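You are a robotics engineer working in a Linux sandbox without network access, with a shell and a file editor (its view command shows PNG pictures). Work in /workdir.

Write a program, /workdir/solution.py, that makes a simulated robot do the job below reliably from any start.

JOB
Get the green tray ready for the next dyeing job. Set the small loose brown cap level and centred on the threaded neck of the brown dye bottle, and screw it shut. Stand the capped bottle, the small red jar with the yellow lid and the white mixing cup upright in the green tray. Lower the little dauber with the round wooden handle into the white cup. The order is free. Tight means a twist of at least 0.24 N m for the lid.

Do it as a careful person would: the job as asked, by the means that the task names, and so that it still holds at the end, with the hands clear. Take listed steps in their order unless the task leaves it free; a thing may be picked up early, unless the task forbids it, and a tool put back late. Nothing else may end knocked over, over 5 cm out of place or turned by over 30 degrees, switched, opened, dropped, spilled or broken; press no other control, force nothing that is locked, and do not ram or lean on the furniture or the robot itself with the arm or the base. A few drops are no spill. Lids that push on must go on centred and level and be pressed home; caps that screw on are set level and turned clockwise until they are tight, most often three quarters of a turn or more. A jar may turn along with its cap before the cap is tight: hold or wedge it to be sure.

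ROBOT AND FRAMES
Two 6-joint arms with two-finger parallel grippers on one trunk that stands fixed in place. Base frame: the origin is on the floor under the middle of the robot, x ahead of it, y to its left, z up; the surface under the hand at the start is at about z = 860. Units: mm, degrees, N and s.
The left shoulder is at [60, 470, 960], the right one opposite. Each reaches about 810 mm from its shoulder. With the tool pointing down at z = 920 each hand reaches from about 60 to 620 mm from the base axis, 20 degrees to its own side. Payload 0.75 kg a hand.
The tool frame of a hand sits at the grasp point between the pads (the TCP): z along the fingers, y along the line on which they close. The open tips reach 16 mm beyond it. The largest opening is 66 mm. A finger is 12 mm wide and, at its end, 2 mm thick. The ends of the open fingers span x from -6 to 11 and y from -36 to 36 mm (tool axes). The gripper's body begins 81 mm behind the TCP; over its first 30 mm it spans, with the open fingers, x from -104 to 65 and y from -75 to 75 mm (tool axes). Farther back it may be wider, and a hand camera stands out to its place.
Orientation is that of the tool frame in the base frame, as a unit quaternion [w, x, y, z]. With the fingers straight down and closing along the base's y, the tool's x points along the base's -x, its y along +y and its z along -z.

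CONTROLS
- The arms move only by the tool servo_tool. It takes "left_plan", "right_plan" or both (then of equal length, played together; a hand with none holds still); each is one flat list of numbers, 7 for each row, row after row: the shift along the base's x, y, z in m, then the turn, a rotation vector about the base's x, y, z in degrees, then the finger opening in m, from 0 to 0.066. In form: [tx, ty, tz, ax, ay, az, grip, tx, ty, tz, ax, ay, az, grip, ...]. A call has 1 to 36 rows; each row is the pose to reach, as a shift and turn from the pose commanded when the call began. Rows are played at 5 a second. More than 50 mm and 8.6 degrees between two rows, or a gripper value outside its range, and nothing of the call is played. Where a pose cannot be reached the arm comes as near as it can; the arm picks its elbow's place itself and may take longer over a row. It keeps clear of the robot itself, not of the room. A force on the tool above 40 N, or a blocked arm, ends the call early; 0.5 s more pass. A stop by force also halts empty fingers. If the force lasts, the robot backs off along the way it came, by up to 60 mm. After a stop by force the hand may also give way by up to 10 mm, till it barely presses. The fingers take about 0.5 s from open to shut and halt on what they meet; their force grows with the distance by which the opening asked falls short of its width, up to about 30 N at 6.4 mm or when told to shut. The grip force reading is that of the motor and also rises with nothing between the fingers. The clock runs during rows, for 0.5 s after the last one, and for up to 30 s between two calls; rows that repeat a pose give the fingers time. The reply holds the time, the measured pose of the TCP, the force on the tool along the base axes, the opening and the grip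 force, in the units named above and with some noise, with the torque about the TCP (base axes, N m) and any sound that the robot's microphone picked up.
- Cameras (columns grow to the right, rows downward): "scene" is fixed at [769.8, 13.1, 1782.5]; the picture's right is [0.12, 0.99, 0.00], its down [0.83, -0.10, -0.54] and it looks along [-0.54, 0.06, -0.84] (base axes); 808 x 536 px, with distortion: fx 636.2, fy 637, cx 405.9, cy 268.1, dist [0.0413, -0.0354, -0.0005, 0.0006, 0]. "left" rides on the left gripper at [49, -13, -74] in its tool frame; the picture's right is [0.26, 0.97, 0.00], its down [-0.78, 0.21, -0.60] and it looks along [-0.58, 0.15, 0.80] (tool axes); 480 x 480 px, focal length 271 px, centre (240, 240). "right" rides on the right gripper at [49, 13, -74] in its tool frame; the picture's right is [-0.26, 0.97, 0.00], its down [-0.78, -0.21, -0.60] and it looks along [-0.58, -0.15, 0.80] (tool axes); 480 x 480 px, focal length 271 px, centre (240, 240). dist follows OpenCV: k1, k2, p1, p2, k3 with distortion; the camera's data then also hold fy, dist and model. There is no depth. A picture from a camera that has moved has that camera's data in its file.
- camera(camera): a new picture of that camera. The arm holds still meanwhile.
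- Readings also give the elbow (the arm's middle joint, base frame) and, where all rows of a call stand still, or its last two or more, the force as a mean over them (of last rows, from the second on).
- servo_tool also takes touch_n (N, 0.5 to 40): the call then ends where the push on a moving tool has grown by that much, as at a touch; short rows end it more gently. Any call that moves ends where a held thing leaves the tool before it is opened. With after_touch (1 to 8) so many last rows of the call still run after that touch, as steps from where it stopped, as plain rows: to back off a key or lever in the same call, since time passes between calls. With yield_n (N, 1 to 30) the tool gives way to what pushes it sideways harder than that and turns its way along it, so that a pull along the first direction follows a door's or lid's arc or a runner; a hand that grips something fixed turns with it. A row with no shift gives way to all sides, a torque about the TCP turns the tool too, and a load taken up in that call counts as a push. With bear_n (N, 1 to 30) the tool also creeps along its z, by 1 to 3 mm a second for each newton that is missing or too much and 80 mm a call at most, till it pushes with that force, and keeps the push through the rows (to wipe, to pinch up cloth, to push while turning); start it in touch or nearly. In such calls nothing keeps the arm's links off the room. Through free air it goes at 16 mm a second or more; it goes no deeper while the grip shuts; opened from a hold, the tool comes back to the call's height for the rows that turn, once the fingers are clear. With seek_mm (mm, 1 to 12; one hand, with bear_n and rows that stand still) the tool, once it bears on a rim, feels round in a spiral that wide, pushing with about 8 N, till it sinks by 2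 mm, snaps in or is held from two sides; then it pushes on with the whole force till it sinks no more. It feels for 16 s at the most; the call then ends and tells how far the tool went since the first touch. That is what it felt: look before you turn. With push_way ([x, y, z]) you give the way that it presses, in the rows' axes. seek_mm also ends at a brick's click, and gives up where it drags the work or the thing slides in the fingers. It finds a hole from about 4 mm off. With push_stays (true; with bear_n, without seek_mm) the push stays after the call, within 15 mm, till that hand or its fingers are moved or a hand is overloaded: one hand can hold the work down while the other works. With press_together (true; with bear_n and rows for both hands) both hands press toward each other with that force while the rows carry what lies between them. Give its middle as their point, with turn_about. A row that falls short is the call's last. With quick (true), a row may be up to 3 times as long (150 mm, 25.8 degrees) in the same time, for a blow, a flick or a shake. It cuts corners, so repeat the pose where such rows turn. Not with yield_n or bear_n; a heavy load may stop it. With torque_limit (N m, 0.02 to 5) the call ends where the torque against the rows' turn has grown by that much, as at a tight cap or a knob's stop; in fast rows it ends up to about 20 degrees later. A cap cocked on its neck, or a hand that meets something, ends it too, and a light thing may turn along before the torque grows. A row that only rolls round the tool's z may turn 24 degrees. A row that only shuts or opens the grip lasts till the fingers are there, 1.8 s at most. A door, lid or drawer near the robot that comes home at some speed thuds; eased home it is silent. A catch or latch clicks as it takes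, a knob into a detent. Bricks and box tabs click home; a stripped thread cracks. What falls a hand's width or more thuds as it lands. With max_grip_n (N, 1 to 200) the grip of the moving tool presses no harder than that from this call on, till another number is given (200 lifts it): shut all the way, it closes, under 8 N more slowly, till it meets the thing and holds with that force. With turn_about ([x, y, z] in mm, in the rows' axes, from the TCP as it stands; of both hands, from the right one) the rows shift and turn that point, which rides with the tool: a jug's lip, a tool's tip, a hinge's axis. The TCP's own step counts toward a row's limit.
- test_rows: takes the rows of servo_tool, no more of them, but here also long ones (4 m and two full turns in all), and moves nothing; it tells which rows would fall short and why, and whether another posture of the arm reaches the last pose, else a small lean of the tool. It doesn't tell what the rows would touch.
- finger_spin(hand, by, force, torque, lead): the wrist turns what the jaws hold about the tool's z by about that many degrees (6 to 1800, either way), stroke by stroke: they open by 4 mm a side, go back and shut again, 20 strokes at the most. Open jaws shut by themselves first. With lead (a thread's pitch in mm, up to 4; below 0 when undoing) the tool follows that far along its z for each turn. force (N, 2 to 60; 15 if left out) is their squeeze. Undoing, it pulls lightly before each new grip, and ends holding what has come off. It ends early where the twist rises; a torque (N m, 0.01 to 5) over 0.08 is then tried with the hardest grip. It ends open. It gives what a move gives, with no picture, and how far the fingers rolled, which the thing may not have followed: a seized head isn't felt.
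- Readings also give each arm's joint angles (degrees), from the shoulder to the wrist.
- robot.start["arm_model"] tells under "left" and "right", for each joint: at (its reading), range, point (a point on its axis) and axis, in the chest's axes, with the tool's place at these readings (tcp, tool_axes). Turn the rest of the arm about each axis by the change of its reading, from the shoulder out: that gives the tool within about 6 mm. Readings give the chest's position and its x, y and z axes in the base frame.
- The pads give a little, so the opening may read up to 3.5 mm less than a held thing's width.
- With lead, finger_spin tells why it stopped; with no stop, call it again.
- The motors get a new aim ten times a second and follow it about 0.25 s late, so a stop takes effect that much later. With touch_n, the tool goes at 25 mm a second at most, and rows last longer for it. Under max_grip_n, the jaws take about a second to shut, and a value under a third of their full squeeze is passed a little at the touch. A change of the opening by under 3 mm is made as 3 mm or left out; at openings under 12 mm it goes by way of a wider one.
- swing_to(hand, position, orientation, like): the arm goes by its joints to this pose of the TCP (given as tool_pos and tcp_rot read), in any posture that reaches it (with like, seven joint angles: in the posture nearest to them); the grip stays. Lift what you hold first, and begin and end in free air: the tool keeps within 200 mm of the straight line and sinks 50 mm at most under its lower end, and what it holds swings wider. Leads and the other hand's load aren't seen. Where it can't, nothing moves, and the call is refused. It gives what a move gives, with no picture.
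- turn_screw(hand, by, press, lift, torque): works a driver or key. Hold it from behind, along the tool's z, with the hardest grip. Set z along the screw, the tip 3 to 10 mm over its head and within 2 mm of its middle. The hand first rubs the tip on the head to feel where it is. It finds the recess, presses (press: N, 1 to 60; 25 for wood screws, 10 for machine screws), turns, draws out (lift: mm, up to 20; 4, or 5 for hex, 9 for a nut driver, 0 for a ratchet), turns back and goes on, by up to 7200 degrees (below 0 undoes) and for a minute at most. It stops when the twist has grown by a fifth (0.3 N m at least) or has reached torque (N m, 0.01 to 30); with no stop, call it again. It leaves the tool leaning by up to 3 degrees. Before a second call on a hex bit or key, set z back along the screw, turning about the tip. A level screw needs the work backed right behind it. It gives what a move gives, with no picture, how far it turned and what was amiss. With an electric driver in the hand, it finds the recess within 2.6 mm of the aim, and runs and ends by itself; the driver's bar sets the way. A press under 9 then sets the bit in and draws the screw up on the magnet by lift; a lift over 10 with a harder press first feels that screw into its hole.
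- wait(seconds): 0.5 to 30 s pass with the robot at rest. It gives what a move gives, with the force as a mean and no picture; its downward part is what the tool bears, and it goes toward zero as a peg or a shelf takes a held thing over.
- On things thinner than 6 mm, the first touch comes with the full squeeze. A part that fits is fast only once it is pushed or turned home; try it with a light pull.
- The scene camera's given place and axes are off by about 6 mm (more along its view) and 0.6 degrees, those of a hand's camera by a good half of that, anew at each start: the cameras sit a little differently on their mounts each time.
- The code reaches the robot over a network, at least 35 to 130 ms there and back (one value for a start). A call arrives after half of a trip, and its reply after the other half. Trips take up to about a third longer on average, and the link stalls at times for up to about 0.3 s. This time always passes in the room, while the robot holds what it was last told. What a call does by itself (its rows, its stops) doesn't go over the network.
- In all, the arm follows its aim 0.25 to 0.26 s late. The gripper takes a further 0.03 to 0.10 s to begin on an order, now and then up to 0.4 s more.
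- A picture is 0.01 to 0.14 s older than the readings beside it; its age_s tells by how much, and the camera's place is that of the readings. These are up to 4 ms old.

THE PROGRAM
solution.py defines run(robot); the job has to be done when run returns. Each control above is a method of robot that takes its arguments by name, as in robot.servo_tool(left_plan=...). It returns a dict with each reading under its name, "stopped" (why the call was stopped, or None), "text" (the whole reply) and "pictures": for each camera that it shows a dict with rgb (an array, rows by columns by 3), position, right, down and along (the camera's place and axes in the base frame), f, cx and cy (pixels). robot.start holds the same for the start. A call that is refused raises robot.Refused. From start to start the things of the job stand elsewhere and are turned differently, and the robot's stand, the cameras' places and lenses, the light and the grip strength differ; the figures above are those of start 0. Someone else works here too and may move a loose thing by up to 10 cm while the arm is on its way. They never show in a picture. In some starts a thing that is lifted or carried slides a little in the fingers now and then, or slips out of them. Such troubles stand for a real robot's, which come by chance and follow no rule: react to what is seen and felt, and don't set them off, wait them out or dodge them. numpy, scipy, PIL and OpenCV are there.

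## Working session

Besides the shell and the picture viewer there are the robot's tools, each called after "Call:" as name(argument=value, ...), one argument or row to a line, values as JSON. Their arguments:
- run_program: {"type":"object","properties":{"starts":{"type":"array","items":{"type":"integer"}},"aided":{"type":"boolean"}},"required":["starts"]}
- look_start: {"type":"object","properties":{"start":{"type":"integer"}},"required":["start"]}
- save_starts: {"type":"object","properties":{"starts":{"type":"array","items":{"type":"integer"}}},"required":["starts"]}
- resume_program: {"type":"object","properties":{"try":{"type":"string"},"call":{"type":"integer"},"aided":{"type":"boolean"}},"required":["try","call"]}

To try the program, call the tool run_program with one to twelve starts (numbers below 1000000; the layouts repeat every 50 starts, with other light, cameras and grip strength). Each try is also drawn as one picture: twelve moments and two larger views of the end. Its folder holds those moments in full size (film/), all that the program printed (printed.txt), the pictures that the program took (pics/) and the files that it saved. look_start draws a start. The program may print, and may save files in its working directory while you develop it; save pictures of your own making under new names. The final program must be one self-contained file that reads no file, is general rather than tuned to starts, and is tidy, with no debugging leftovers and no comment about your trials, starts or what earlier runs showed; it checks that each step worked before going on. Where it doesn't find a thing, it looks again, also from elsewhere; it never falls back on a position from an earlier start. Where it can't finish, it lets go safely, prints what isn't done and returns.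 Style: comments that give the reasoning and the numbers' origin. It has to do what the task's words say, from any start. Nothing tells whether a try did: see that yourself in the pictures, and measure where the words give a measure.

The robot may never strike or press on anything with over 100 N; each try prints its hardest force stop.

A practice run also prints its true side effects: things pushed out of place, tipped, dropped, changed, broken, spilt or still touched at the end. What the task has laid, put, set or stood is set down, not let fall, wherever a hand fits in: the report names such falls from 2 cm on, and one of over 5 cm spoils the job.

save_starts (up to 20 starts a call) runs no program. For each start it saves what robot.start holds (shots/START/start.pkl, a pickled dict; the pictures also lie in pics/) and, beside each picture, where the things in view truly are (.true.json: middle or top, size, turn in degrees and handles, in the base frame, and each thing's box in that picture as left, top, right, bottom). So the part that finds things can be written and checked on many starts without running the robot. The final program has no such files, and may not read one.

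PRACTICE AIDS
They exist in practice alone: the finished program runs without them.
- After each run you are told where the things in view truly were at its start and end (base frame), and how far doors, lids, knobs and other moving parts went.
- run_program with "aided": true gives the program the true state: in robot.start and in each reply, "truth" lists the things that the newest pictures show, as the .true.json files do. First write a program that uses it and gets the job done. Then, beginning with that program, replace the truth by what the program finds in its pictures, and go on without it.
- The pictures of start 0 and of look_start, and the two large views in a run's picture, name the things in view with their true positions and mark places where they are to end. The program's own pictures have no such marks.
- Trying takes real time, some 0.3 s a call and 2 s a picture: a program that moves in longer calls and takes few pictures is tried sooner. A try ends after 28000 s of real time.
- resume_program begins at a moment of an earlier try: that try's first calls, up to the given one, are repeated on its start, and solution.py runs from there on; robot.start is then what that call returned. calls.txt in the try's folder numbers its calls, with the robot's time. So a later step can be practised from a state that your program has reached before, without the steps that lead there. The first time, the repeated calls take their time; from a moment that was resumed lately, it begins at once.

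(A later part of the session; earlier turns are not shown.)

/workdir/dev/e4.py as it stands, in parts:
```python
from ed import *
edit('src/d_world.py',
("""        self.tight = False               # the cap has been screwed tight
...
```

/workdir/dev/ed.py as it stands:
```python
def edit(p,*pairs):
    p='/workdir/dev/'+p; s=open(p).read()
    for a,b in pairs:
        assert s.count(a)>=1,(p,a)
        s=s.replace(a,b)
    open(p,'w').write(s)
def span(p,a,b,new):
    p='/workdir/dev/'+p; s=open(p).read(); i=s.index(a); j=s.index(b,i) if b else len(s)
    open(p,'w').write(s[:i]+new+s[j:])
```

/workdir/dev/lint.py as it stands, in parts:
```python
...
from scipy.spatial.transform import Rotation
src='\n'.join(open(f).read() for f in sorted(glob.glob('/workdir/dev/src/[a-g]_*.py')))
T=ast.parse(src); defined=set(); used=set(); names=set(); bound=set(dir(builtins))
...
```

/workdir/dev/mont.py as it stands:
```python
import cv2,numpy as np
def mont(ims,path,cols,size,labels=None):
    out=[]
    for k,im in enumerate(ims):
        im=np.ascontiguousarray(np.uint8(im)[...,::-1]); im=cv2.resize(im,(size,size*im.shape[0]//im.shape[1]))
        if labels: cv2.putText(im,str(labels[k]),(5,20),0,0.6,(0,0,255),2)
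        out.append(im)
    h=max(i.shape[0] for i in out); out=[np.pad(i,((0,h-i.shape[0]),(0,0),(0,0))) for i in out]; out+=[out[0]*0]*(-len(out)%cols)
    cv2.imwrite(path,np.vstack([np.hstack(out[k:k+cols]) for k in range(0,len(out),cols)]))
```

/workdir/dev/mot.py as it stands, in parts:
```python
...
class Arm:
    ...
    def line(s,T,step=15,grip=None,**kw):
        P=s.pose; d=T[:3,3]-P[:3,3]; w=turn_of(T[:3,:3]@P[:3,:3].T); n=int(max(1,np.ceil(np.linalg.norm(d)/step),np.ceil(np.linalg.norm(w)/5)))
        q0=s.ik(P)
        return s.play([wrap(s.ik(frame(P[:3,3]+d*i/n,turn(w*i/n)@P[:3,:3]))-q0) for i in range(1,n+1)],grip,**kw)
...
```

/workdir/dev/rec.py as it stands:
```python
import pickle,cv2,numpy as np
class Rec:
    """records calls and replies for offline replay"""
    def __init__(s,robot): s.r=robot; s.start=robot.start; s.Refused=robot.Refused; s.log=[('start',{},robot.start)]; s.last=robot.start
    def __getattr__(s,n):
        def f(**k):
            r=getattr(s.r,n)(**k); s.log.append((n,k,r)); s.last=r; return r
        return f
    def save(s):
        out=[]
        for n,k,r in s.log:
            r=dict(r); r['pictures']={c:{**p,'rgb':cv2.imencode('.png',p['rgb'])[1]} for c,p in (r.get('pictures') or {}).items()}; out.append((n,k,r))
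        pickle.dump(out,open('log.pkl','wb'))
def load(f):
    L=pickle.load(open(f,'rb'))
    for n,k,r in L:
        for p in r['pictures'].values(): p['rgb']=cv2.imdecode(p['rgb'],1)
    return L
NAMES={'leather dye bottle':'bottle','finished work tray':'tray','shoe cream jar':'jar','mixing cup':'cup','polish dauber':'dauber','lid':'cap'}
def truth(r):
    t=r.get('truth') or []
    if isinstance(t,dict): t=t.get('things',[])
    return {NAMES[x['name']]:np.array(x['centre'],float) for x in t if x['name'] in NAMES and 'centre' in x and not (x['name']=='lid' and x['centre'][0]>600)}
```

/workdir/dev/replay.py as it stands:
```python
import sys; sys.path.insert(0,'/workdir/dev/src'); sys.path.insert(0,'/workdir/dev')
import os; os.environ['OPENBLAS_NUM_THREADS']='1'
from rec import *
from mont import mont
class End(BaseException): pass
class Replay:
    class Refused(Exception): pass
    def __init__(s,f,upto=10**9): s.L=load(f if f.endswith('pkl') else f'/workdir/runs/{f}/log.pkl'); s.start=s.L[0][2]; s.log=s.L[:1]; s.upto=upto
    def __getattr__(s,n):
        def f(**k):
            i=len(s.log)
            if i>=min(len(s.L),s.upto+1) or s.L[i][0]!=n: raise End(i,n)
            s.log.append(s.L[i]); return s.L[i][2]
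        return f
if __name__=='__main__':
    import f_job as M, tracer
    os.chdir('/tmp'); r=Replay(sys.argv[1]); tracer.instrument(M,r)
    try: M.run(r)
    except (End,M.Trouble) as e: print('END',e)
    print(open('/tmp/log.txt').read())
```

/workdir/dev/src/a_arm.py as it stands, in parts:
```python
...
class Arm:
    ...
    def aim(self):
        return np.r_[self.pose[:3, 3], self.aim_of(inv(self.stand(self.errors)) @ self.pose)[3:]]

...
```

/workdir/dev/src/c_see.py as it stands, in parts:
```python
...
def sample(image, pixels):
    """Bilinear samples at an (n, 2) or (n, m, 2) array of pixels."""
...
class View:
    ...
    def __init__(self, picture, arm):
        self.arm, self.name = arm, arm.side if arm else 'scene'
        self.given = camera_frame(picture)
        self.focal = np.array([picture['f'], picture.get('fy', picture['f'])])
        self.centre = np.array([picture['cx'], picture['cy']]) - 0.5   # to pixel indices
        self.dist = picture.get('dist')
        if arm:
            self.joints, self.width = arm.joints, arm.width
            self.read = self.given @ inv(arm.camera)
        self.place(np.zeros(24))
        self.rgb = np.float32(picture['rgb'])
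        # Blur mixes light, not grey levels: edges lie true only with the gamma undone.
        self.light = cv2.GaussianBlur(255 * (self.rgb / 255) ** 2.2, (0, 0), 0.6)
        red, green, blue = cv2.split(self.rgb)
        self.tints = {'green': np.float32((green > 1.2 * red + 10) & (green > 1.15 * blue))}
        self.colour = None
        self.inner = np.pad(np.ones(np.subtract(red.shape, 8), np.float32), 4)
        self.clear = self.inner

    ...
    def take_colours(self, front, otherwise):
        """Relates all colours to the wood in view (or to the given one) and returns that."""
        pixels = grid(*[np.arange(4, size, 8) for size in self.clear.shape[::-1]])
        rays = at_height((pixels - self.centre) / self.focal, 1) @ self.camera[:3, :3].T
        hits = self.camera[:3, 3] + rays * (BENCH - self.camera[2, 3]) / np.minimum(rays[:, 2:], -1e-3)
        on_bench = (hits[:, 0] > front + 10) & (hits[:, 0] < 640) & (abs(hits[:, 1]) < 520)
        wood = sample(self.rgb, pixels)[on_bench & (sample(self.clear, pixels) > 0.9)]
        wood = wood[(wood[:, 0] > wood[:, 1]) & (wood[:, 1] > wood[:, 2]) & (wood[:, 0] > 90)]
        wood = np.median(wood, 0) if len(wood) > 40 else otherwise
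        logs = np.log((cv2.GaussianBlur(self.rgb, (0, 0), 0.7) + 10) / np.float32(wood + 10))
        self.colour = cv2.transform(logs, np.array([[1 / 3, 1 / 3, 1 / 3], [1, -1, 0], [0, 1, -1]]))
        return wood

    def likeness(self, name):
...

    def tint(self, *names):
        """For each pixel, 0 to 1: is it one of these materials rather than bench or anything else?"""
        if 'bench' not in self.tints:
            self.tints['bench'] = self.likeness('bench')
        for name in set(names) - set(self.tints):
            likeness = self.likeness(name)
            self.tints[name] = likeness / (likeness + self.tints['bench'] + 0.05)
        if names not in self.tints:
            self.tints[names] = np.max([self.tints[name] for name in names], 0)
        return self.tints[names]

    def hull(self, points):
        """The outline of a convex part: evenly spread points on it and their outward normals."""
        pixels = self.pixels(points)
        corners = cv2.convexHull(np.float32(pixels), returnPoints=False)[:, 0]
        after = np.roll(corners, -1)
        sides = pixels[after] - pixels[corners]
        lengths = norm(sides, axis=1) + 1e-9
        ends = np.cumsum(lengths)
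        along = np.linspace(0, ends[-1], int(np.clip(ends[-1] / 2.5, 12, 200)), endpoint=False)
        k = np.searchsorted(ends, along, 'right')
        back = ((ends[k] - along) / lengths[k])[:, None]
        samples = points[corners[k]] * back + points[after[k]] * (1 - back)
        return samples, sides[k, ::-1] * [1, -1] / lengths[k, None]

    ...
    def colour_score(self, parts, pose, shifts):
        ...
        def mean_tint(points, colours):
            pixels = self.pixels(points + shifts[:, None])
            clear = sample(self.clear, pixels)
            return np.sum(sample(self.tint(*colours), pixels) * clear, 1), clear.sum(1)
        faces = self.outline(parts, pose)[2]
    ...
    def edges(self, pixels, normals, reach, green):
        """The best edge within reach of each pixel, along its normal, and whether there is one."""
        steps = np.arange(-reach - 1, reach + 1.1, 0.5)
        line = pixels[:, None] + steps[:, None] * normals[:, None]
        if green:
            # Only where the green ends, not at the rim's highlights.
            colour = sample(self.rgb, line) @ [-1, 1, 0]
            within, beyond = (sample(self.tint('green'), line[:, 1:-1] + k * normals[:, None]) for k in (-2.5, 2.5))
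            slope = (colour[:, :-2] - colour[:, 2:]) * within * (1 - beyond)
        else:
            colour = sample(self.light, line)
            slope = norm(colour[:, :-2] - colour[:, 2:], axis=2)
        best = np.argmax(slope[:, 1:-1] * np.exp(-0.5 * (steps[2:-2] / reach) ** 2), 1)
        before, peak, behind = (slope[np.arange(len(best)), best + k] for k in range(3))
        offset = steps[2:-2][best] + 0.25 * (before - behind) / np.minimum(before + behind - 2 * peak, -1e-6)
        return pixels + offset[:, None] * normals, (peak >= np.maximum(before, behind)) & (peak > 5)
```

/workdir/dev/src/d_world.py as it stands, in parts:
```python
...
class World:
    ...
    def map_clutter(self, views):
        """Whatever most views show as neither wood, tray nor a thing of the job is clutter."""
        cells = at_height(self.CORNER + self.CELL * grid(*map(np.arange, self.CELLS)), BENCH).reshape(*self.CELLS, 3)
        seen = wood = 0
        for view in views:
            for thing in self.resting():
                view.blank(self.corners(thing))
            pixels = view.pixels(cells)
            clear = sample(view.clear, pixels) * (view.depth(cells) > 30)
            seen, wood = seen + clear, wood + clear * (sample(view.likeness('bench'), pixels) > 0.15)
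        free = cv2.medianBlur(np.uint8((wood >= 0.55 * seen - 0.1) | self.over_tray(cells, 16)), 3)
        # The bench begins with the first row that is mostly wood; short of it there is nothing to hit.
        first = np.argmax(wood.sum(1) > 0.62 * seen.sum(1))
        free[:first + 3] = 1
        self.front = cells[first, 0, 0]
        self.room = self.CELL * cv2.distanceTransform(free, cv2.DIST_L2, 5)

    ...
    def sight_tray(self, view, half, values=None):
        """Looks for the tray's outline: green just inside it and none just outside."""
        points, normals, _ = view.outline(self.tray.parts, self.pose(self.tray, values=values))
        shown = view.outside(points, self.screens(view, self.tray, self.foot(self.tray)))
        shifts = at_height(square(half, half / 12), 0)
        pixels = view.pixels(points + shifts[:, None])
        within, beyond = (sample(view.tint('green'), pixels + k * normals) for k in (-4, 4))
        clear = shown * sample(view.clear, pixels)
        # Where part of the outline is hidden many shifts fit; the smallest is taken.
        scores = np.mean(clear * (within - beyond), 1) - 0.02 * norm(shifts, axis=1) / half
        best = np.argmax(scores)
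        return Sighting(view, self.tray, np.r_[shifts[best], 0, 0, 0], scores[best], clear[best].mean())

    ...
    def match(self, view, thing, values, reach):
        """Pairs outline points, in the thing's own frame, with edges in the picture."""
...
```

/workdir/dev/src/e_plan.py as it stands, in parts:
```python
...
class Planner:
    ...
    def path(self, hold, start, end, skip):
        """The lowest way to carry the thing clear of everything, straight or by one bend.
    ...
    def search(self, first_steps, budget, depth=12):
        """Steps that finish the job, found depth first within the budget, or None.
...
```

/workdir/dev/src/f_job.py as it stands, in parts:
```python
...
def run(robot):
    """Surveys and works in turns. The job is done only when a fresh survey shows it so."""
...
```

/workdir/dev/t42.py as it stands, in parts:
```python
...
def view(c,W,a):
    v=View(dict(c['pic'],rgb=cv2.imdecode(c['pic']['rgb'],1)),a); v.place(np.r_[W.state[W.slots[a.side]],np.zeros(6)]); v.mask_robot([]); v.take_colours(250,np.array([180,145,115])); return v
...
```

Call:
run_program(
  starts=[103,104,112,117,119,121,130,55,56,57],
  aided=true,
)

```text
start 103: the simulator could not run this start; take another

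start 104: the simulator could not run this start; take another

start 112: the program ran to its end; ended at 621 s after 265 calls; force stops 0; side effects: none; picture: runs/034_start112/film.png
truly, at the start (base frame, mm): leather dye bottle middle [456.0, 174.0, 924.0], turned 95.0 degrees; finished work tray top [455.0, -119.0, 863.0], turned 90.0 degrees; shoe cream jar middle [553.0, 118.0, 890.0], turned -129.0 degrees; mixing cup middle [316.0, -301.0, 898.0], turned 128.0 degrees; polish dauber middle [338.0, -141.0, 895.0], turned -104.0 degrees; lid middle [310.0, -19.0, 868.0], turned 90.0 degrees; finished work tray middle [455.0, -119.0, 872.0], turned 90.0 degrees; dusty shoe middle [601.0, 570.0, 902.0], turned -86.0 degrees; polish tin middle [570.0, -189.0, 872.0], turned -61.0 degrees; polish tin middle [570.0, -274.0, 872.0], turned -25.0 degrees; open polish tin middle [580.0, 11.0, 867.0], turned -90.0 degrees; stiffened felt disc middle [735.0, 586.0, 861.0], turned -90.0 degrees
truly, at the end (base frame, mm): leather dye bottle middle [452.0, -117.0, 928.0], turned 71.0 degrees; finished work tray top [455.0, -119.0, 863.0], turned 90.0 degrees; shoe cream jar middle [454.0, -39.0, 894.0], turned -146.0 degrees; mixing cup middle [452.0, -195.0, 902.0], turned 134.0 degrees; polish dauber middle [452.0, -195.0, 903.0], turned -123.0 degrees; brush drawer middle [435.0, -453.0, 740.0], slid to 0.0 (shut 0.0, open 336.0); lid middle [452.0, -117.0, 988.0], turned 169.0 degrees; polish tin middle [570.0, -274.0, 872.0], turned -25.0 degrees
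truly, parts that move: brush drawer slides from 0 (shut) to 336 (open) mm: 0 at the start, 0 to 0 on the way, 0 at the end; polish drawer slides from 0 (shut) to 336 (open) mm: 0 at the start, 0 to 0 on the way, 0 at the end; dye drawer slides from 0 (shut) to 336 (open) mm: 0 at the start, 0 to 0 on the way, 0 at the end; sealer timer dial turns from 0 (shut) to 180 (open) degrees: 0 at the start, 0 to 0 on the way, 0 at the end; foil stamper switch turns from 0 (shut) to 70 (open) degrees: 0 at the start, 0 to 0 on the way, 0 at the end; sealer arm turns from 0 (shut) to 38 (open) degrees: -0 at the start, -0 to -0 on the way, -0 at the end
Done: bottle shut tight; bottle, jar and cup in the tray; dauber in the cup.

start 117: the simulator could not run this start; take another

start 119: the program did not end by itself; ended at 58 s after 25 calls; force stops 0; side effects: none; picture: runs/034_start119/film.png
truly, at the start (base frame, mm): leather dye bottle middle [438.0, 25.0, 924.0], turned 76.0 degrees; finished work tray top [405.0, -208.0, 863.0], turned 90.0 degrees; shoe cream jar middle [379.0, 177.0, 890.0], turned 127.0 degrees; mixing cup middle [361.0, -431.0, 898.0], turned -63.0 degrees; polish dauber middle [249.0, -169.0, 895.0], turned -30.0 degrees; dusty shoe middle [551.0, 620.0, 902.0], turned -86.0 degrees; polish tin middle [520.0, -363.0, 872.0], turned -25.0 degrees; finished work tray middle [405.0, -208.0, 872.0], turned 90.0 degrees; polish tin middle [520.0, -278.0, 872.0], turned -61.0 degrees; buckle drawer middle [385.0, 535.0, 740.0], slid to 0.0 (shut 0.0, open 336.0)
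truly, at the end (base frame, mm): leather dye bottle middle [438.0, 25.0, 924.0], turned 76.0 degrees; finished work tray top [405.0, -208.0, 863.0], turned 90.0 degrees; shoe cream jar middle [379.0, 177.0, 890.0], turned 127.0 degrees; mixing cup middle [361.0, -431.0, 898.0], turned -63.0 degrees; polish dauber middle [249.0, -169.0, 895.0], turned -30.0 degrees; polish tin middle [520.0, -363.0, 872.0], turned -25.0 degrees; finished work tray middle [405.0, -208.0, 872.0], turned 90.0 degrees; polish tin middle [520.0, -278.0, 872.0], turned -61.0 degrees; lid middle [260.0, -108.0, 868.0], turned 90.0 degrees
truly, parts that move: buckle drawer slides from 0 (shut) to 336 (open) mm: 0 at the start, 0 to 0 on the way, 0 at the end; brush drawer slides from 0 (shut) to 336 (open) mm: 0 at the start, 0 to 0 on the way, 0 at the end

start 121: the simulator could not run this start; take another

start 130: the program ran to its end; ended at 650 s after 307 calls; force stops 0; side effects: none; picture: runs/034_start130/film.png
truly, at the start (base frame, mm): leather dye bottle middle [357.0, 13.0, 924.0], turned 97.0 degrees; finished work tray top [405.0, -205.0, 863.0], turned 90.0 degrees; shoe cream jar middle [455.0, -15.0, 890.0], turned 88.0 degrees; mixing cup middle [359.0, -426.0, 898.0], turned 4.0 degrees; polish dauber middle [297.0, -265.0, 895.0], turned 37.0 degrees; polish tin middle [520.0, -360.0, 872.0], turned -25.0 degrees; polish tin middle [520.0, -275.0, 872.0], turned -61.0 degrees; finished work tray middle [405.0, -205.0, 872.0], turned 90.0 degrees; dusty shoe middle [551.0, 620.0, 902.0], turned -86.0 degrees; ribbon reel middle [680.0, -505.0, 875.0], turned -90.0 degrees
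truly, at the end (base frame, mm): leather dye bottle middle [405.0, -201.0, 928.0], turned 113.0 degrees; finished work tray top [405.0, -205.0, 863.0], turned 90.0 degrees; shoe cream jar middle [406.0, -121.0, 894.0], turned 82.0 degrees; mixing cup middle [403.0, -275.0, 902.0], turned 30.0 degrees; polish dauber middle [405.0, -272.0, 903.0], turned 7.0 degrees; lid middle [405.0, -201.0, 988.0], turned 161.0 degrees; polish tin middle [520.0, -360.0, 872.0], turned -25.0 degrees; dusty shoe middle [551.0, 620.0, 902.0], turned -86.0 degrees; finished work tray middle [405.0, -205.0, 872.0], turned 90.0 degrees; polish tin middle [520.0, -275.0, 872.0], turned -61.0 degrees
truly, parts that move: brush drawer slides from 0 (shut) to 336 (open) mm: 0 at the start, 0 to 0 on the way, 0 at the end; polish drawer slides from 0 (shut) to 336 (open) mm: 0 at the start, 0 to 0 on the way, 0 at the end; dye drawer slides from 0 (shut) to 336 (open) mm: 0 at the start, 0 to 0 on the way, 0 at the end; sealer timer dial turns from 0 (shut) to 180 (open) degrees: 0 at the start, 0 to 0 on the way, 0 at the end
Looking again: the dauber is not seen where it should be.
Done: bottle shut tight; bottle, jar and cup in the tray; dauber in the cup.

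start 55: the simulator could not run this start; take another

start 56: the program ran to its end; ended at 890 s after 421 calls; force stops 0; side effects: none; picture: runs/034_start56/film.png
truly, at the start (base frame, mm): leather dye bottle middle [413.0, -13.0, 924.0], turned -97.0 degrees; finished work tray top [405.0, -184.0, 863.0], turned 90.0 degrees; shoe cream jar middle [417.0, 145.0, 890.0], turned -25.0 degrees; mixing cup middle [275.0, -259.0, 898.0], turned 101.0 degrees; polish dauber middle [294.0, -182.0, 895.0], turned 9.0 degrees; polish tin middle [520.0, -339.0, 872.0], turned -25.0 degrees; dusty shoe middle [551.0, 570.0, 902.0], turned -86.0 degrees; polish tin middle [520.0, -254.0, 872.0], turned -61.0 degrees; finished work tray middle [405.0, -184.0, 872.0], turned 90.0 degrees; buckle drawer middle [385.0, 485.0, 740.0], slid to 0.0 (shut 0.0, open 336.0); lid middle [260.0, -84.0, 868.0], turned 90.0 degrees; button pack middle [670.0, -304.0, 863.0], turned -91.0 degrees; brush drawer middle [385.0, -453.0, 740.0], slid to 0.0 (shut 0.0, open 336.0); stiffened felt disc middle [685.0, 586.0, 861.0], turned -90.0 degrees; lid middle [720.0, -389.0, 906.0], turned -90.0 degrees; button pack middle [670.0, -209.0, 863.0], turned -92.0 degrees
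truly, at the end (base frame, mm): leather dye bottle middle [405.0, -102.0, 928.0], turned -91.0 degrees; finished work tray top [405.0, -184.0, 863.0], turned 90.0 degrees; shoe cream jar middle [405.0, -184.0, 894.0], turned -66.0 degrees; mixing cup middle [399.0, -256.0, 902.0], turned 100.0 degrees; polish dauber middle [399.0, -255.0, 903.0], turned 1.0 degrees; polish tin middle [520.0, -339.0, 872.0], turned -25.0 degrees; dusty shoe middle [551.0, 570.0, 902.0], turned -86.0 degrees; brush drawer middle [385.0, -453.0, 740.0], slid to 0.0 (shut 0.0, open 336.0); polish tin middle [520.0, -254.0, 872.0], turned -61.0 degrees; finished work tray middle [405.0, -184.0, 872.0], turned 90.0 degrees; buckle drawer middle [385.0, 485.0, 740.0], slid to 0.0 (shut 0.0, open 336.0); lid middle [405.0, -102.0, 988.0], turned 179.0 degrees
truly, parts that move: buckle drawer slides from 0 (shut) to 336 (open) mm: 0 at the start, 0 to 0 on the way, 0 at the end; brush drawer slides from 0 (shut) to 336 (open) mm: 0 at the start, 0 to 0 on the way, 0 at the end; polish drawer slides from 0 (shut) to 336 (open) mm: 0 at the start, 0 to 0 on the way, 0 at the end; sealer timer dial turns from 0 (shut) to 180 (open) degrees: 0 at the start, 0 to 0 on the way, 0 at the end; dye drawer slides from 0 (shut) to 336 (open) mm: 0 at the start, 0 to 0 on the way, 0 at the end
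Looking again: the jar is not seen where it should be.
Looking again: the right arm did not arrive: stopped in row 6 (right hand): the held thing left the tool; the commanded pose is now the measured one.
Done: bottle shut tight; bottle, jar and cup in the tray; dauber in the cup.

start 57: the program ran to its end; ended at 591 s after 277 calls; force stops 0; side effects: none; picture: runs/034_start57/film.png
truly, at the start (base frame, mm): leather dye bottle middle [310.0, 148.0, 924.0], turned 47.0 degrees; finished work tray top [455.0, -48.0, 863.0], turned 90.0 degrees; shoe cream jar middle [370.0, 237.0, 890.0], turned 139.0 degrees; mixing cup middle [429.0, -241.0, 898.0], turned -67.0 degrees; polish dauber middle [300.0, -25.0, 895.0], turned -98.0 degrees; lid middle [310.0, 52.0, 868.0], turned 90.0 degrees; finished work tray middle [455.0, -48.0, 872.0], turned 90.0 degrees; open polish tin middle [580.0, 82.0, 867.0], turned -90.0 degrees; polish tin middle [570.0, -118.0, 872.0], turned -61.0 degrees; polish tin middle [570.0, -203.0, 872.0], turned -25.0 degrees; polish drawer middle [435.0, 216.0, 740.0], slid to 0.0 (shut 0.0, open 336.0)
truly, at the end (base frame, mm): leather dye bottle middle [454.0, -46.0, 928.0], turned 40.0 degrees; finished work tray top [455.0, -48.0, 863.0], turned 90.0 degrees; shoe cream jar middle [455.0, 33.0, 894.0], turned 129.0 degrees; mixing cup middle [451.0, -119.0, 902.0], turned -54.0 degrees; polish dauber middle [451.0, -118.0, 903.0], turned -116.0 degrees
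truly, parts that move: polish drawer slides from 0 (shut) to 336 (open) mm: 0 at the start, 0 to 0 on the way, 0 at the end; sealer timer dial turns from 0 (shut) to 180 (open) degrees: 0 at the start, 0 to 0 on the way, 0 at the end; sealer arm turns from 0 (shut) to 38 (open) degrees: -0 at the start, -0 to -0 on the way, -0 at the end; brush drawer slides from 0 (shut) to 336 (open) mm: 0 at the start, 0 to 0 on the way, 0 at the end; dye drawer slides from 0 (shut) to 336 (open) mm: 0 at the start, 0 to 0 on the way, 0 at the end
Looking again: the cup is not seen where it should be.
Done: bottle shut tight; bottle, jar and cup in the tray; dauber in the cup.
```

```bash
cd /workdir && ls runs | grep 034; ls -la runs/034_start119 | head -20; cat runs/034_start119/printed.txt | tail; tail -3 runs/034_start119/log.txt; tail -2 runs/034_start119/calls.txt; free -m; df -h /workdir /tmp | cat; cat /sys/fs/cgroup/memory.max /sys/fs/cgroup/memory.peak /sys/fs/cgroup/memory.events 2>/dev/null; ps aux --sort=-rss | head -5 | cut -c1-150; du -sh runs dev
```

```text
034_start103
034_start104
034_start112
034_start117
034_start119
034_start121
034_start130
034_start55
034_start56
034_start57
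total 1568
drwxr-xr-x   4 agent agent    4096 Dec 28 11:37 .
drwxr-xr-x 108 agent agent    4096 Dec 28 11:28 ..
-rw-r--r--   1 agent agent     467 Jan  1  1970 calls.txt
drwxr-xr-x   2 agent agent    4096 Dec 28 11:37 film
-rw-r--r--   1 agent agent 1576835 Jan  1  1970 film.png
-rw-r--r--   1 agent agent     513 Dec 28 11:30 log.txt
drwxr-xr-x   2 agent agent    4096 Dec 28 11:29 pics
-rw-r--r--   1 agent agent       0 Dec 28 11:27 printed.txt
-rw-r--r--   1 agent agent     108 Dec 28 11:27 solution.py
[25] find bottle True [436.2  24.1 860. ] [438.  25. 924.] [0.46, 0.23]
[25] find dauber True [ 246.5 -170.   860. ] [ 249. -169.  895.] [0.53, 0.09]
[25] find cap True [ 257.3 -108.6  860. ] [ 260. -108.  868.] [0.57, 0.19]
24 51.0 s camera
25 58.2 s servo_tool
               total        used        free      shared  buff/cache   available
Mem:            3984         368        3500          13         345        3615
Swap:              0           0           0
Filesystem      Size  Used Avail Use% Mounted on
/dev/vda        252G  8.9G   73G  11% /
/dev/vda        252G  8.9G   73G  11% /
USER       PID %CPU %MEM    VSZ   RSS TTY      STAT START   TIME COMMAND
root         1  0.3  0.3  66136 14020 ?        S<Ll Dec27   3:16 /process_api --firecracker-init --addr 0.0.0.0:2024 --max-ws-buffer-size 32768 --bloc
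agent    32012  0.0  0.1   7112  4192 ?        R    12:10   0:00 ps aux --sort=-rss
agent    32014  0.0  0.0   7696  3368 ?        S    12:10   0:00 cut -c1-150
6.4G	runs
1.1G	dev
```

```bash
cd /workdir && cat > dev/t46.py <<'E'
from at import *
import tracemalloc,resource
L=pickle.load(open('/workdir/runs/034_start57/log.pkl','rb'))[:60]; pickle.dump(L,open('/tmp/l.pkl','wb')); del L
tracemalloc.start(); r=Replay('/tmp/l.pkl',55); base=tracemalloc.get_traced_memory()[0]
def wrap(c,n):
    old=getattr(c,n)
    def f(*a,**k):
        tracemalloc.reset_peak(); x=old(*a,**k); print(n,[round((m-base)/1e6) for m in tracemalloc.get_traced_memory()]); return x
    setattr(c,n,f)
for c,n in((M.Job,'tour'),(M.Job,'calibrate'),(M.World,'find'),(M.World,'map_clutter'),(M.Planner,'next_step'),(M.World,'find_load'),(M.Job,'check')): wrap(c,n)
try: M.run(r)
except End: pass
E
dev/py t46.py | tr '\n' ';'
```

```text
tour [135, 138];calibrate [154, 167];map_clutter [154, 168];find [176, 183];find [252, 258];find [340, 355];find [395, 400];find [438, 442];map_clutter [439, 453];next_step [1, 1];check [20, 102];find_load [12, 19];find_load [23, 29];find_load [23, 29];find_load [23, 29];find_load [23, 29];find_load [23, 29];find_load [23, 29];find_load [23, 29];find_load [23, 29];check [13, 54];
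```

```bash
cd /workdir && grep -n "tint" dev/src/*.py | grep -v "^dev/src/c_see.py:1[01]" | cut -c1-170; cat > /tmp/e.py <<'E'
import sys; sys.path.insert(0,'/workdir/dev')
from ed import *
span('src/c_see.py','    def tint(self, *names):','    def hull(self','''    def tint(self, pixels, *names):
        """At these pixels, 0 to 1: is it one of these materials rather than bench or anything else?"""
        for name in set(names) - set(self.tints):
            likeness = self.likeness(name)
            self.tints[name] = np.uint8(255 * likeness / (likeness + self.bench + 0.05) + 0.5)
        if names not in self.tints:
            self.tints[names] = np.max([self.tints[name] for name in names], 0)
        return sample(self.tints[names], pixels) / np.float32(255)

''')
edit('src/c_see.py',
("self.tints = {'green': np.float32((green > 1.2 * red + 10) & (green > 1.15 * blue))}\n        self.colour = None",
 "self.tints = {'green': 255 * np.uint8((green > 1.2 * red + 10) & (green > 1.15 * blue))}    # a byte a pixel\n        self.colour = self.bench = None"),
("[0, 1, -1]]))\n        return wood","[0, 1, -1]]))\n        self.bench = self.likeness('bench')\n        return wood"),
("sample(self.tint(*colours), pixels)","self.tint(pixels, *colours)"),
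("(sample(self.tint('green'), line[:, 1:-1] + k * normals[:, None]) for","(self.tint(line[:, 1:-1] + k * normals[:, None], 'green') for"))
edit('src/d_world.py',("sample(view.tint('green'), pixels + k * normals)","view.tint(pixels + k * normals, 'green')"),("sample(view.likeness('bench'), pixels)","sample(view.bench, pixels)"))
E
cp -r dev/src dev/src_v034; python3 /tmp/e.py; dev/py lint.py; dev/py t46.py | tr '\n' ';'; dev/py replay.py /tmp/l.pkl | head -12; head -9 runs/034_start57/log.txt
```

```text
dev/src/c_see.py:34:        self.tints = {'green': np.float32((green > 1.2 * red + 10) & (green > 1.15 * blue))}
dev/src/c_see.py:98:    def tint(self, *names):
dev/src/c_see.py:154:        def mean_tint(points, colours):
dev/src/c_see.py:157:            return np.sum(sample(self.tint(*colours), pixels) * clear, 1), clear.sum(1)
dev/src/c_see.py:161:            tint, count = mean_tint(points, colours)
dev/src/c_see.py:163:            total, weight, seen = total + tint / (count + 2), weight + count / (count + 2), seen + count
dev/src/c_see.py:167:        tint, count = mean_tint(rim + 8 * away / norm(away, axis=1)[:, None],
dev/src/c_see.py:169:        return total / (weight + 1e-6) - 0.7 * tint / (count + 1), seen / sum(len(p) for p, _ in faces)
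dev/src/c_see.py:208:            within, beyond = (sample(self.tint('green'), line[:, 1:-1] + k * normals[:, None]) for k in (-2.5, 2.5))
dev/src/d_world.py:274:        within, beyond = (sample(view.tint('green'), pixels + k * normals) for k in (-4, 4))
attr? set() name? set()
unused set() long []
tour [135, 143];calibrate [137, 150];map_clutter [137, 142];find [143, 150];find [162, 169];find [184, 199];find [198, 204];find [209, 215];map_clutter [209, 214];next_step [1, 1];check [14, 60];find_load [12, 19];find_load [23, 29];find_load [23, 29];find_load [23, 29];find_load [23, 29];find_load [23, 29];find_load [23, 29];find_load [23, 29];find_load [23, 29];check [12, 49];END (60, 'servo_tool')
[3] find tray True [446. -50. 860.] [455. -48. 872.] [0.55, 0.5]
[25] find tray True [447.9 -44.4 860. ] [455. -48. 872.] [0.81, 0.79]
[25] find cup True [ 427.8 -241.1  860. ] [ 429. -241.  898.] [0.65, 0.3]
[25] find jar True [369.5 237.6 860. ] [370. 237. 890.] [0.53, 0.28]
[25] find bottle True [309.7 146.9 860. ] [310. 148. 924.] [0.47, 0.16]
[25] find dauber True [299.5 -25.6 860. ] [300. -25. 895.] [0.54, 0.1]
[25] find cap True [309.4  51.3 860. ] [310.  52. 868.] [0.62, 0.18]
[25] STEP ('jar', 'left', 30, (0, 0), array([454.5,  31.5, 863. ]), 8, np.float64(937.9979384364987))
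[27]   look ('jar', array([370.7, 234.7, 860. ]), array([370., 237., 890.]))
[29]   settle left [356.7 245.2 935.8  30.    0.    0. ] miss [-1.9  1.3 -3.2 -0.6 -0.1  0.1] F [-2.2  2.9 -5.4]
[30]   look ('jar', array([370.7, 234.7, 860. ]), array([370., 237., 890.]))
[3] find tray True [446. -50. 860.] [455. -48. 872.] [0.55, 0.5]
[25] find tray True [447.9 -44.4 860. ] [455. -48. 872.] [0.81, 0.79]
[25] find cup True [ 428.2 -241.4  860. ] [ 429. -241.  898.] [0.65, 0.31]
[25] find jar True [369.6 237.3 860. ] [370. 237. 890.] [0.53, 0.28]
[25] find bottle True [309.3 146.5 860. ] [310. 148. 924.] [0.46, 0.16]
[25] find dauber True [299.9 -25.7 860. ] [300. -25. 895.] [0.54, 0.1]
[25] find cap True [309.6  51.6 860. ] [310.  52. 868.] [0.62, 0.18]
[25] STEP ('jar', 'left', 30, (0, 0), array([454.6,  31.6, 863. ]), 8, np.float64(937.9976607192889))
[27]   look ('jar', array([370.8, 234.6, 860. ]), array([370., 237., 890.]))
```

```bash
cd /workdir && cat > dev/alarms.sh <<'E'
#!/bin/bash
# for each alarm: where the thing was thought to be before, and truly is at the next survey
for f in /workdir/runs/$1_start*/log.txt; do
python3 - $f <<'P'
import sys,re
L=open(sys.argv[1]).read().splitlines()
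for i,l in enumerate(L):
    m=re.search(r'TROUBLE in (look|check) the (\w+) is not seen',l)
    if m:
        b=[x for x in L[:i] if f'find {m[2]} ' in x or f"look ('{m[2]}'" in x][-1]; a=([x for x in L[i:] if f'find {m[2]} ' in x] or [''])[0]
        print(sys.argv[1].split('/')[3],l[:24],m[2],'|',re.sub(r' +|array',' ',b)[:90],'|',re.sub(' +',' ',a)[:70])
P
done
E
chmod +x dev/alarms.sh; dev/alarms.sh 034; grep -c "lower" runs/03[34]_start*/log.txt | tr '\n' ' ' | sed 's/runs.//g; s/.log.txt//g'; echo; grep -h "lower" runs/03[34]_start*/log.txt | awk '{print}' | sed 's/.*lower \[//; s/\].*//' | awk '{printf "%d ",$3}'
```

```text
034_start130 [63] TROUBLE in look the dauber | [59] look ('dauber',  ([ 301.5, -263.6, 860. ]),  ([ 297., -265., 895.])) | [88] find dauber True [ 287.5 -208.7 860. ] [ 284. -210. 895.] [0.52, 
034_start56 [65] TROUBLE in look the jar | [60] look ('jar',  ([265.6, -1.1, 860. ]),  ([265., -2., 890.])) | [90] find jar True [258.5 75.2 860. ] [259. 74. 890.] [0.51, 0.28]
034_start57 [69] TROUBLE in look the cup | [66] look ('cup',  ([ 428.6, -241.3, 860. ]),  ([ 429., -241., 898.])) | [95] find cup True [ 356.8 -261.5 860. ] [ 357. -262. 898.] [0.67, 0.4
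033_start50:7 033_start51:6 033_start52:6 033_start53:7 033_start54:10 033_start62:6 033_start67:6 033_start69:7 034_start103:0 034_start104:0 034_start112:6 034_start117:0 034_start119:0 034_start121:0 034_start130:7 034_start55:0 034_start56:11 034_start57:5 
34 40 35 34 33 3 33 36 32 35 3 34 33 34 34 32 34 3 33 31 35 33 33 32 3 34 34 33 32 33 13 13 13 12 4 34 28 31 34 34 3 34 35 35 32 33 3 50 34 35 34 32 33 4 34 35 32 33 3 36 35 26 32 32 40 13 4 34 34 36 35 33 33 13 13 3 33 63 33 35 33 32 3 35 
```

```bash
cd /workdir && python3 - <<'E'
import glob,re
for f in sorted(glob.glob('runs/03[34]_start*/log.txt')):
    L=open(f).read().splitlines()
    for i,l in enumerate(L):
        m=re.search(r'lower \[(.*?)\]',l)
        if m:
            z=float(m[1].split()[2])
            if z>38 or 15<z<29:
                print(f[5:17]); ld=[x for x in L[:i] if 'load' in x][-1]; st=[x for x in L[:i] if 'STEP' in x][-1]
                for x in (st,ld,l,L[i+2]): print('    ',re.sub(r' +|array|np.float64',' ',x)[:130])
E
```

```text
033_start50/
     [57] STEP ('jar', 'right', 18, (0, 0),  ([ 406.8, -156.4, 863. ]), 7,  (937.9990800270185))
     [85] load jar 0.65 [ 0.8 -0.6 -5. -0.4 -1.8]
     [92] lower [ 0.9 0.8 40.8 0.6 -0.2 -0.1] F [-5.4 -8.8 1.5] [ 405. -158. 895.]
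     [95] look ('jar',  ([ 407.7, -155.8, 863. ]),  ([ 405., -157., 894.]))
033_start62/
     [25] STEP ('cup', 'right', 0, (0, 0),  ([ 455.3, -194.4, 863. ]), 2,  (967.0002438918284))
     [44] load cup 0.25 [ -3.1 -7.3 -12.1 -5. 1. ]
     [52] lower [ 1.2 0.5 28.5 0.4 0.1 -0. ] F [ 0.6 -0.6 4.7] [ 453. -192. 904.]
     [55] look ('cup',  ([ 455.7, -194.2, 863. ]),  ([ 454., -195., 902.]))
033_start67/
     [208] STEP ('bottle', 'left', 6, (0, 0),  ([431.6, 127.9, 863. ]), 3,  (974.9979324361013))
     [229] load bottle 0.38 [ 1.6 0.6 -2.4 0.4 0.2]
     [234] lower [ 0.8 -0.7 50.5 0.9 -0. 0. ] F [-9.4 8.3 -6.9] [432. 129. 944.]
     [237] look ('bottle',  ([432.3, 125.8, 863. ]),  ([432., 128., 928.]))
034_start130
     [25] STEP ('cup', 'right', 0, (0, 0),  ([ 408.4, -279.4, 863. ]), 3,  (973.0000324791926))
     [45] load cup 0.31 [-1.9 -7.2 -9.9 -5.7 -0.2]
     [54] lower [ 0.8 0. 26.4 0.3 -0.1 0.1] F [-4.3 -3.4 8.6] [ 402. -275. 902.]
     [57] look ('cup',  ([ 406.8, -274.7, 863. ]),  ([ 402., -275., 902.]))
034_start130
     [149] STEP ('jar', 'right', 24, (0, 0),  ([ 408.5, -123. , 863. ]), 13,  (937.9971331553014))
     [167] load jar 0.6 [-0.8 -0.1 -1.9 -0.1 0.8]
     [174] lower [ 1.8 1.7 40.4 0.9 0.1 0.2] F [0.1 0.1 2.9] [ 406. -121. 895.]
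     [177] look ('jar',  ([ 410.8, -119.6, 863. ]),  ([ 406., -121., 894.]))
034_start56/
     [328] STEP ('bottle', 'right', 6, (0, 0),  ([ 404.3, -103.6, 863. ]), 3,  (974.9987845666482))
     [289] load bottle 0.53 [-0.5 -0.6 -2.9 -0.5 0.3]
     [342] lower [-0.2 0.1 63.3 0.5 0.1 0. ] F [ 0.5 -1.5 7.9] [ 264. -155. 924.]
     [346] find tray True [ 418. -190. 860.] [ 405. -184. 872.] [0.52, 0.37]
```

```bash
cd /workdir && cat > dev/t47.py <<'E'
from replay import *
np.set_printoptions(precision=1,suppress=True,linewidth=200)
L=pickle.load(open(f'/workdir/runs/{sys.argv[1]}/log.pkl','rb'))
for i in range(int(sys.argv[2]),int(sys.argv[3])+1):
    n,k,r=L[i]
    if n!='servo_tool': continue
    s='left' if 'left_plan' in k else 'right'; P=np.reshape(k[s+'_plan'],(-1,7))
    print(i,len(P),'cmd',P[-1,:3]*1000,'pos',np.array(r[s+'_tool_pos']),'F',np.array(r[s+'_ft_force']),'J',np.array(r[s+'_joint angles']),truth(r).get(sys.argv[4]))
E
dev/py t47.py 033_start67 226 236 bottle; sed -n '/    def command_for/,/    def swing/p' dev/src/a_arm.py
```

```text
226 6 cmd [ 28.9 -29.3   1.3] pos [401.  158.2 974.6] F [-9.4 10.6 -7.4] J [43.3 17.6  0.  82.9 -2.1 73.9  0.1] [401. 158. 969.]
228 6 cmd [ 30.  -28.5   1.8] pos [433.2 128.6 974.5] F [ 5.  -3.7  1.2] J [43.3 26.6  0.  68.9 -2.2 79.   0. ] [433. 129. 969.]
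231 4 cmd [-2.4  1.3  0. ] pos [430.7 128.9 969. ] F [ 4.  -4.  -3.9] J [43.5 26.5  0.  70.  -2.4 78.2  0.2] [431. 129. 963.]
232 4 cmd [0.1 1.  5.5] pos [430.1 130.5 971.4] F [-0.4 -0.9 -6.7] J [43.4 26.3  0.  70.  -2.3 78.7  0.3] [430. 130. 965.]
233 6 cmd [  0.5  -0.5 -24.6] pos [429.2 132.5 946.5] F [ 2.5 -1.7 -3.9] J [43.4 26.2  0.  74.9 -2.6 73.3  0.4] [430. 132. 941.]
234 6 cmd [ 1.4 -2.5 -4. ] pos [431.4 129.2 950.3] F [-9.4  8.3 -6.9] J [43.4 26.2  0.  74.2 -2.3 73.   0.4] [432. 129. 944.]
235 2 cmd [0. 0. 0.] pos [431.1 128.7 950.4] F [ 0.7 -0.9 -1. ] J [43.4 26.2  0.  74.2 -2.1 73.   0.4] [432. 128. 928.]
236 11 cmd [-5.7  5.5 94.5] pos [ 428.1  131.7 1044.8] F [ 0.4  0.5 -3.8] J [43.5 24.6  0.  58.7 -2.2 90.2  0.2] [432. 128. 928.]
    def command_for(self, aim):
        """The joints to ask for. Near the straight wrist the tool tilts a few degrees more or less."""
        aim = np.r_[carry(inv(self.stand(self.errors)), aim[:3]), aim[3:]]
        joints = self.solve(aim)[0] - self.errors[:6]
        side = np.copysign(1, joints[4])
        while side * joints[4] < self.STRAIGHT and abs(aim[3]) < 100:
            aim[3:] = aim[3] - side, aim[4], 0
            joints = self.solve(aim)[0] - self.errors[:6]
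        return joints

    def follow(self, aims):
        """Runs through closely spaced aims."""
        path = [self.joints]
        for joints in map(self.command_for, aims):
            if joints[4] * path[-1][4] < 0:
                self.trace(path[1:])
                self.swing(joints)
                path = [self.joints]
            # A row may span 50 mm and 8.6 degrees, less what the lead for friction takes up.
            change = inv(self.forward(path[-1])) @ self.forward(joints)
            rows = max(np.degrees(Rotation.from_matrix(change[:3, :3]).magnitude()) / 5.5, norm(change[:3, 3]) / 31)
            path.extend(np.linspace(path[-1], joints, int(rows) + 2)[1:])
        self.trace(path[1:])

    def trace(self, path):
        """Plays one row for each set of joints.

        Each joint is led by most of what it trails (all of it would overshoot).
        Where a joint reverses, its lead changes sides over two rows, so that no
        row gets too long. The last row takes the lead back, so every call starts
        unstrained.
        """
        for first in range(0, len(path), 30):
            poses, way, lead, mark = [], np.zeros(6), np.zeros(6), self.joints
            rows = path[first:first + 30]
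            for joints in rows + rows[-1:] * 2:
                moving = abs(joints - mark) > 0.1   # the readings' step
                way, mark = np.where(moving, [np.sign(joints - mark), joints], [way, mark])
                lead += np.clip(way - lead, -1, 1)
                poses.append(self.forward(joints + 0.8 * self.TRAIL * lead))
            self.play(poses + [self.forward(joints)])
            self.check_arrival()

    def check_arrival(self):
        if self.stopped:
            raise Trouble(f'the {self.side} arm did not arrive: {self.stopped}')

    def move(self, *aims, step=25.0):
        """Goes in straight lines through the aims, step mm a row."""
        self.follow(between([self.aim, *aims], step))

    def settle(self, aim, aside=1.5, height=2.5):
        """Corrects until the TCP is that near the aim; each move scatters by about 1 mm."""
        for _ in range(8):
            miss = self.aim - aim
            if norm(miss[:2]) < aside and abs(miss[2]) < height and norm(miss[3:]) < 1.5:
                return
            self.move(aim, step=10)

    def lower(self, aim, step=4.0):
        """Goes down step by step till the tool lags by 5 mm, or is at the aim.

        The joints are springs of 1 to 3 N/mm, so that lag is a gentle push; it
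        tells of a touch more surely than the force, which is full of friction.
        """
        lag = 0.0
        for _ in range(60):
            height = self.aim[2]
            if height < aim[2] + 1 or lag > 5:
                break
            self.move(at_level(aim, height - step), step=step / 2)
            lag = max(0.0, lag + step - (height - self.aim[2]) - 0.5)

    def twist(self, degrees, pitch=0.0, **options):
        """Turns the wrist alone, sinking by pitch mm a turn; returns how far it got.

        At 6 degrees a row a stop on torque overshoots by only a tenth of a N m or two.
        """
        start, turns = self.joints[5], np.linspace(0, degrees, int(abs(degrees) / 6) + 2)[1:]
        self.play([frame(-UP * pitch * turn / 360) @ self.read @ frame(np.zeros(3), about_z(turn))
                   for turn in turns], **options)
        return self.joints[5] - start

    def empty(self):
        """Have the fingers shut on nothing? The thinnest thing, the cup's wall, reads over 2 mm."""
        return self.width < 1.2

    def holds(self):
        """Is the opening that of the thing? The pads give by up to 3.5 mm (task sheet)."""
        return not self.empty() and abs(self.width - self.hold.grasp.width) < 5

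    def grip(self, opening, force=200):
        self.opening = opening
        self.play([self.read] * 2, max_grip_n=force)


def between(aims, step):
    """Aims along straight lines, at most step mm and step / 5 degrees apart."""
    path = []
    for start, end in zip(aims, aims[1:]):
        change = end - start
        count = int(np.ceil(max(norm(change[:3]), 5 * norm(change[3:]), 0.1) / step))
        path += [start + change * (k + 1) / count for k in range(count)]
    return path


def camera_frame(picture):
    axes = np.transpose([picture['right'], picture['down'], picture['along']])
    return frame(picture['position'], Rotation.from_matrix(axes).as_matrix())
```

```bash
cd /workdir && cat > dev/t48.py <<'E'
from replay import *
import glob,re
np.set_printoptions(precision=1,suppress=True,linewidth=200)
rows=[]
for f in sorted(glob.glob('/workdir/runs/02[78]_start*/log.txt')+glob.glob('/workdir/runs/03*_start*/log.txt')):
    if not os.path.exists(f.replace('log.txt','log.pkl')): continue
    T=open(f).read().splitlines(); L=None
    for j,l in enumerate(T):
        if ' lower ' not in l: continue
        L=L or pickle.load(open(f.replace('log.txt','log.pkl'),'rb')); e=int(re.match(r'\[(\d+)',l)[1])
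        ld=[x for x in T[:j] if ' load ' in x]
        if not ld: continue
        th=ld[-1].split()[2]; s='left' if 'left_plan' in L[e][1] else 'right'; k=e
        while L[k][0]=='servo_tool' and s+'_plan' in L[k][1] and -5.5<L[k][1][s+'_plan'][-5]*1000<-2 : k-=1
        while L[k][0]!='servo_tool': k-=1
        I=[i for i in range(k,e+1) if L[i][0]=='servo_tool']
        z=np.array([L[i][2][s+'_tool_pos'][2] for i in I]); F=np.array([L[i][2][s+'_ft_force'][2] for i in I])
        tz=[truth(L[i][2]).get(th,[0,0,np.nan])[2] for i in I]; end=truth(L[e+1][2]).get(th,[0,0,np.nan])[2]
        rows.append((f[14:26],e,th,-np.diff(z),np.array(tz[1:])-end,F[1:]))
pickle.dump(rows,open('/tmp/low.pkl','wb'))
R=[r for r in rows if r[2]!='cap' and len(r[3])]
free=np.concatenate([r[3][r[4]>2.5] for r in R]); print(len(R),'free steps',len(free),np.percentile(free,[0,1,5,25,50,75,95]))
print('last',np.percentile([r[3][-1] for r in R],[0,5,50,95,100]),'prev',np.percentile([r[3][-2] for r in R if len(r[3])>1],[0,5,50,95,100]),'F',np.percentile([r[5][-1] for r in R],[0,5,25,50,95,100]))
print('gap at the end',np.nanpercentile([r[4][-1] for r in R],[50,90,95,99,100]))
for r in R:
    if r[4][-1]>2 or (r[3][r[4]>2.5]<1).any(): print(*r)
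E
dev/py t48.py
```

```text
136 free steps 303 [-3.8  0.5  1.7  3.1  3.9  4.7  5.7]
last [-3.8 -0.2  0.1  1.7  2.5] prev [-0.8 -0.1  0.8  3.   5.3] F [-6.9 -1.   1.1  3.8 10.8 17.3]
gap at the end [ 0.  1.  1.  2. 16.]
027_start24/ 145 dauber [5.4 1.7 0.6 5.3 1. ] [9. 7. 6. 1. 0.] [-3.9 -2.9 -0.1 -3.2 -1.3]
027_start25/ 171 bottle [2.4 0.5 4.2 2.4 3.8 3.5 0.3] [16. 15. 11.  8.  5.  1.  1.] [-6.5 -6.2 -6.6 -3.1 -5.4 -1.2  0.6]
028_start27/ 260 bottle [0.9 1.6 3.4 4.6 0.8] [11.  9.  6.  1.  0.] [-2.  -2.4 -1.5 -3.7 -3.9]
028_start29/ 51 jar [ 2.9  5.8 -0.6  3.1  1. ] [9. 4. 4. 1. 0.] [-4.  -3.5  2.1 -1.5 -0.1]
028_start31/ 109 dauber [4.3 0.6 6.6 2.2 0.6 0.1] [9. 9. 2. 0. 0. 0.] [-2.4 -0.4 -3.8  4.4  5.2  7.1]
033_start67/ 234 bottle [-3.8] [16.] [-6.9]
034_start56/ 295 bottle [ 6.3  0.5  4.6  2.  -0. ] [7. 6. 2. 0. 0.] [-6.2 -2.2 -6.8 -2.7  7.8]
```

```bash
cd /workdir && cat > /tmp/e.py <<'E'
import sys; sys.path.insert(0,'/workdir/dev')
from ed import *
edit('src/a_arm.py',('''        tells of a touch more surely than the force, which is full of friction.
''','''        tells of a touch more surely than the force, which is full of friction.
        Friction can stall a single step too, so it takes at least two in a row.
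'''),('''            lag = max(0.0, lag + step - (height - self.aim[2]) - 0.5)
''','''            short = step - 0.5 - max(0.0, height - self.aim[2])
            lag = lag + short if short > 0 else 0.0
'''))
E
python3 /tmp/e.py; dev/py lint.py; rm -f runs/01*_start*/log.pkl
```

```text
attr? set() name? set()
unused set() long []
```

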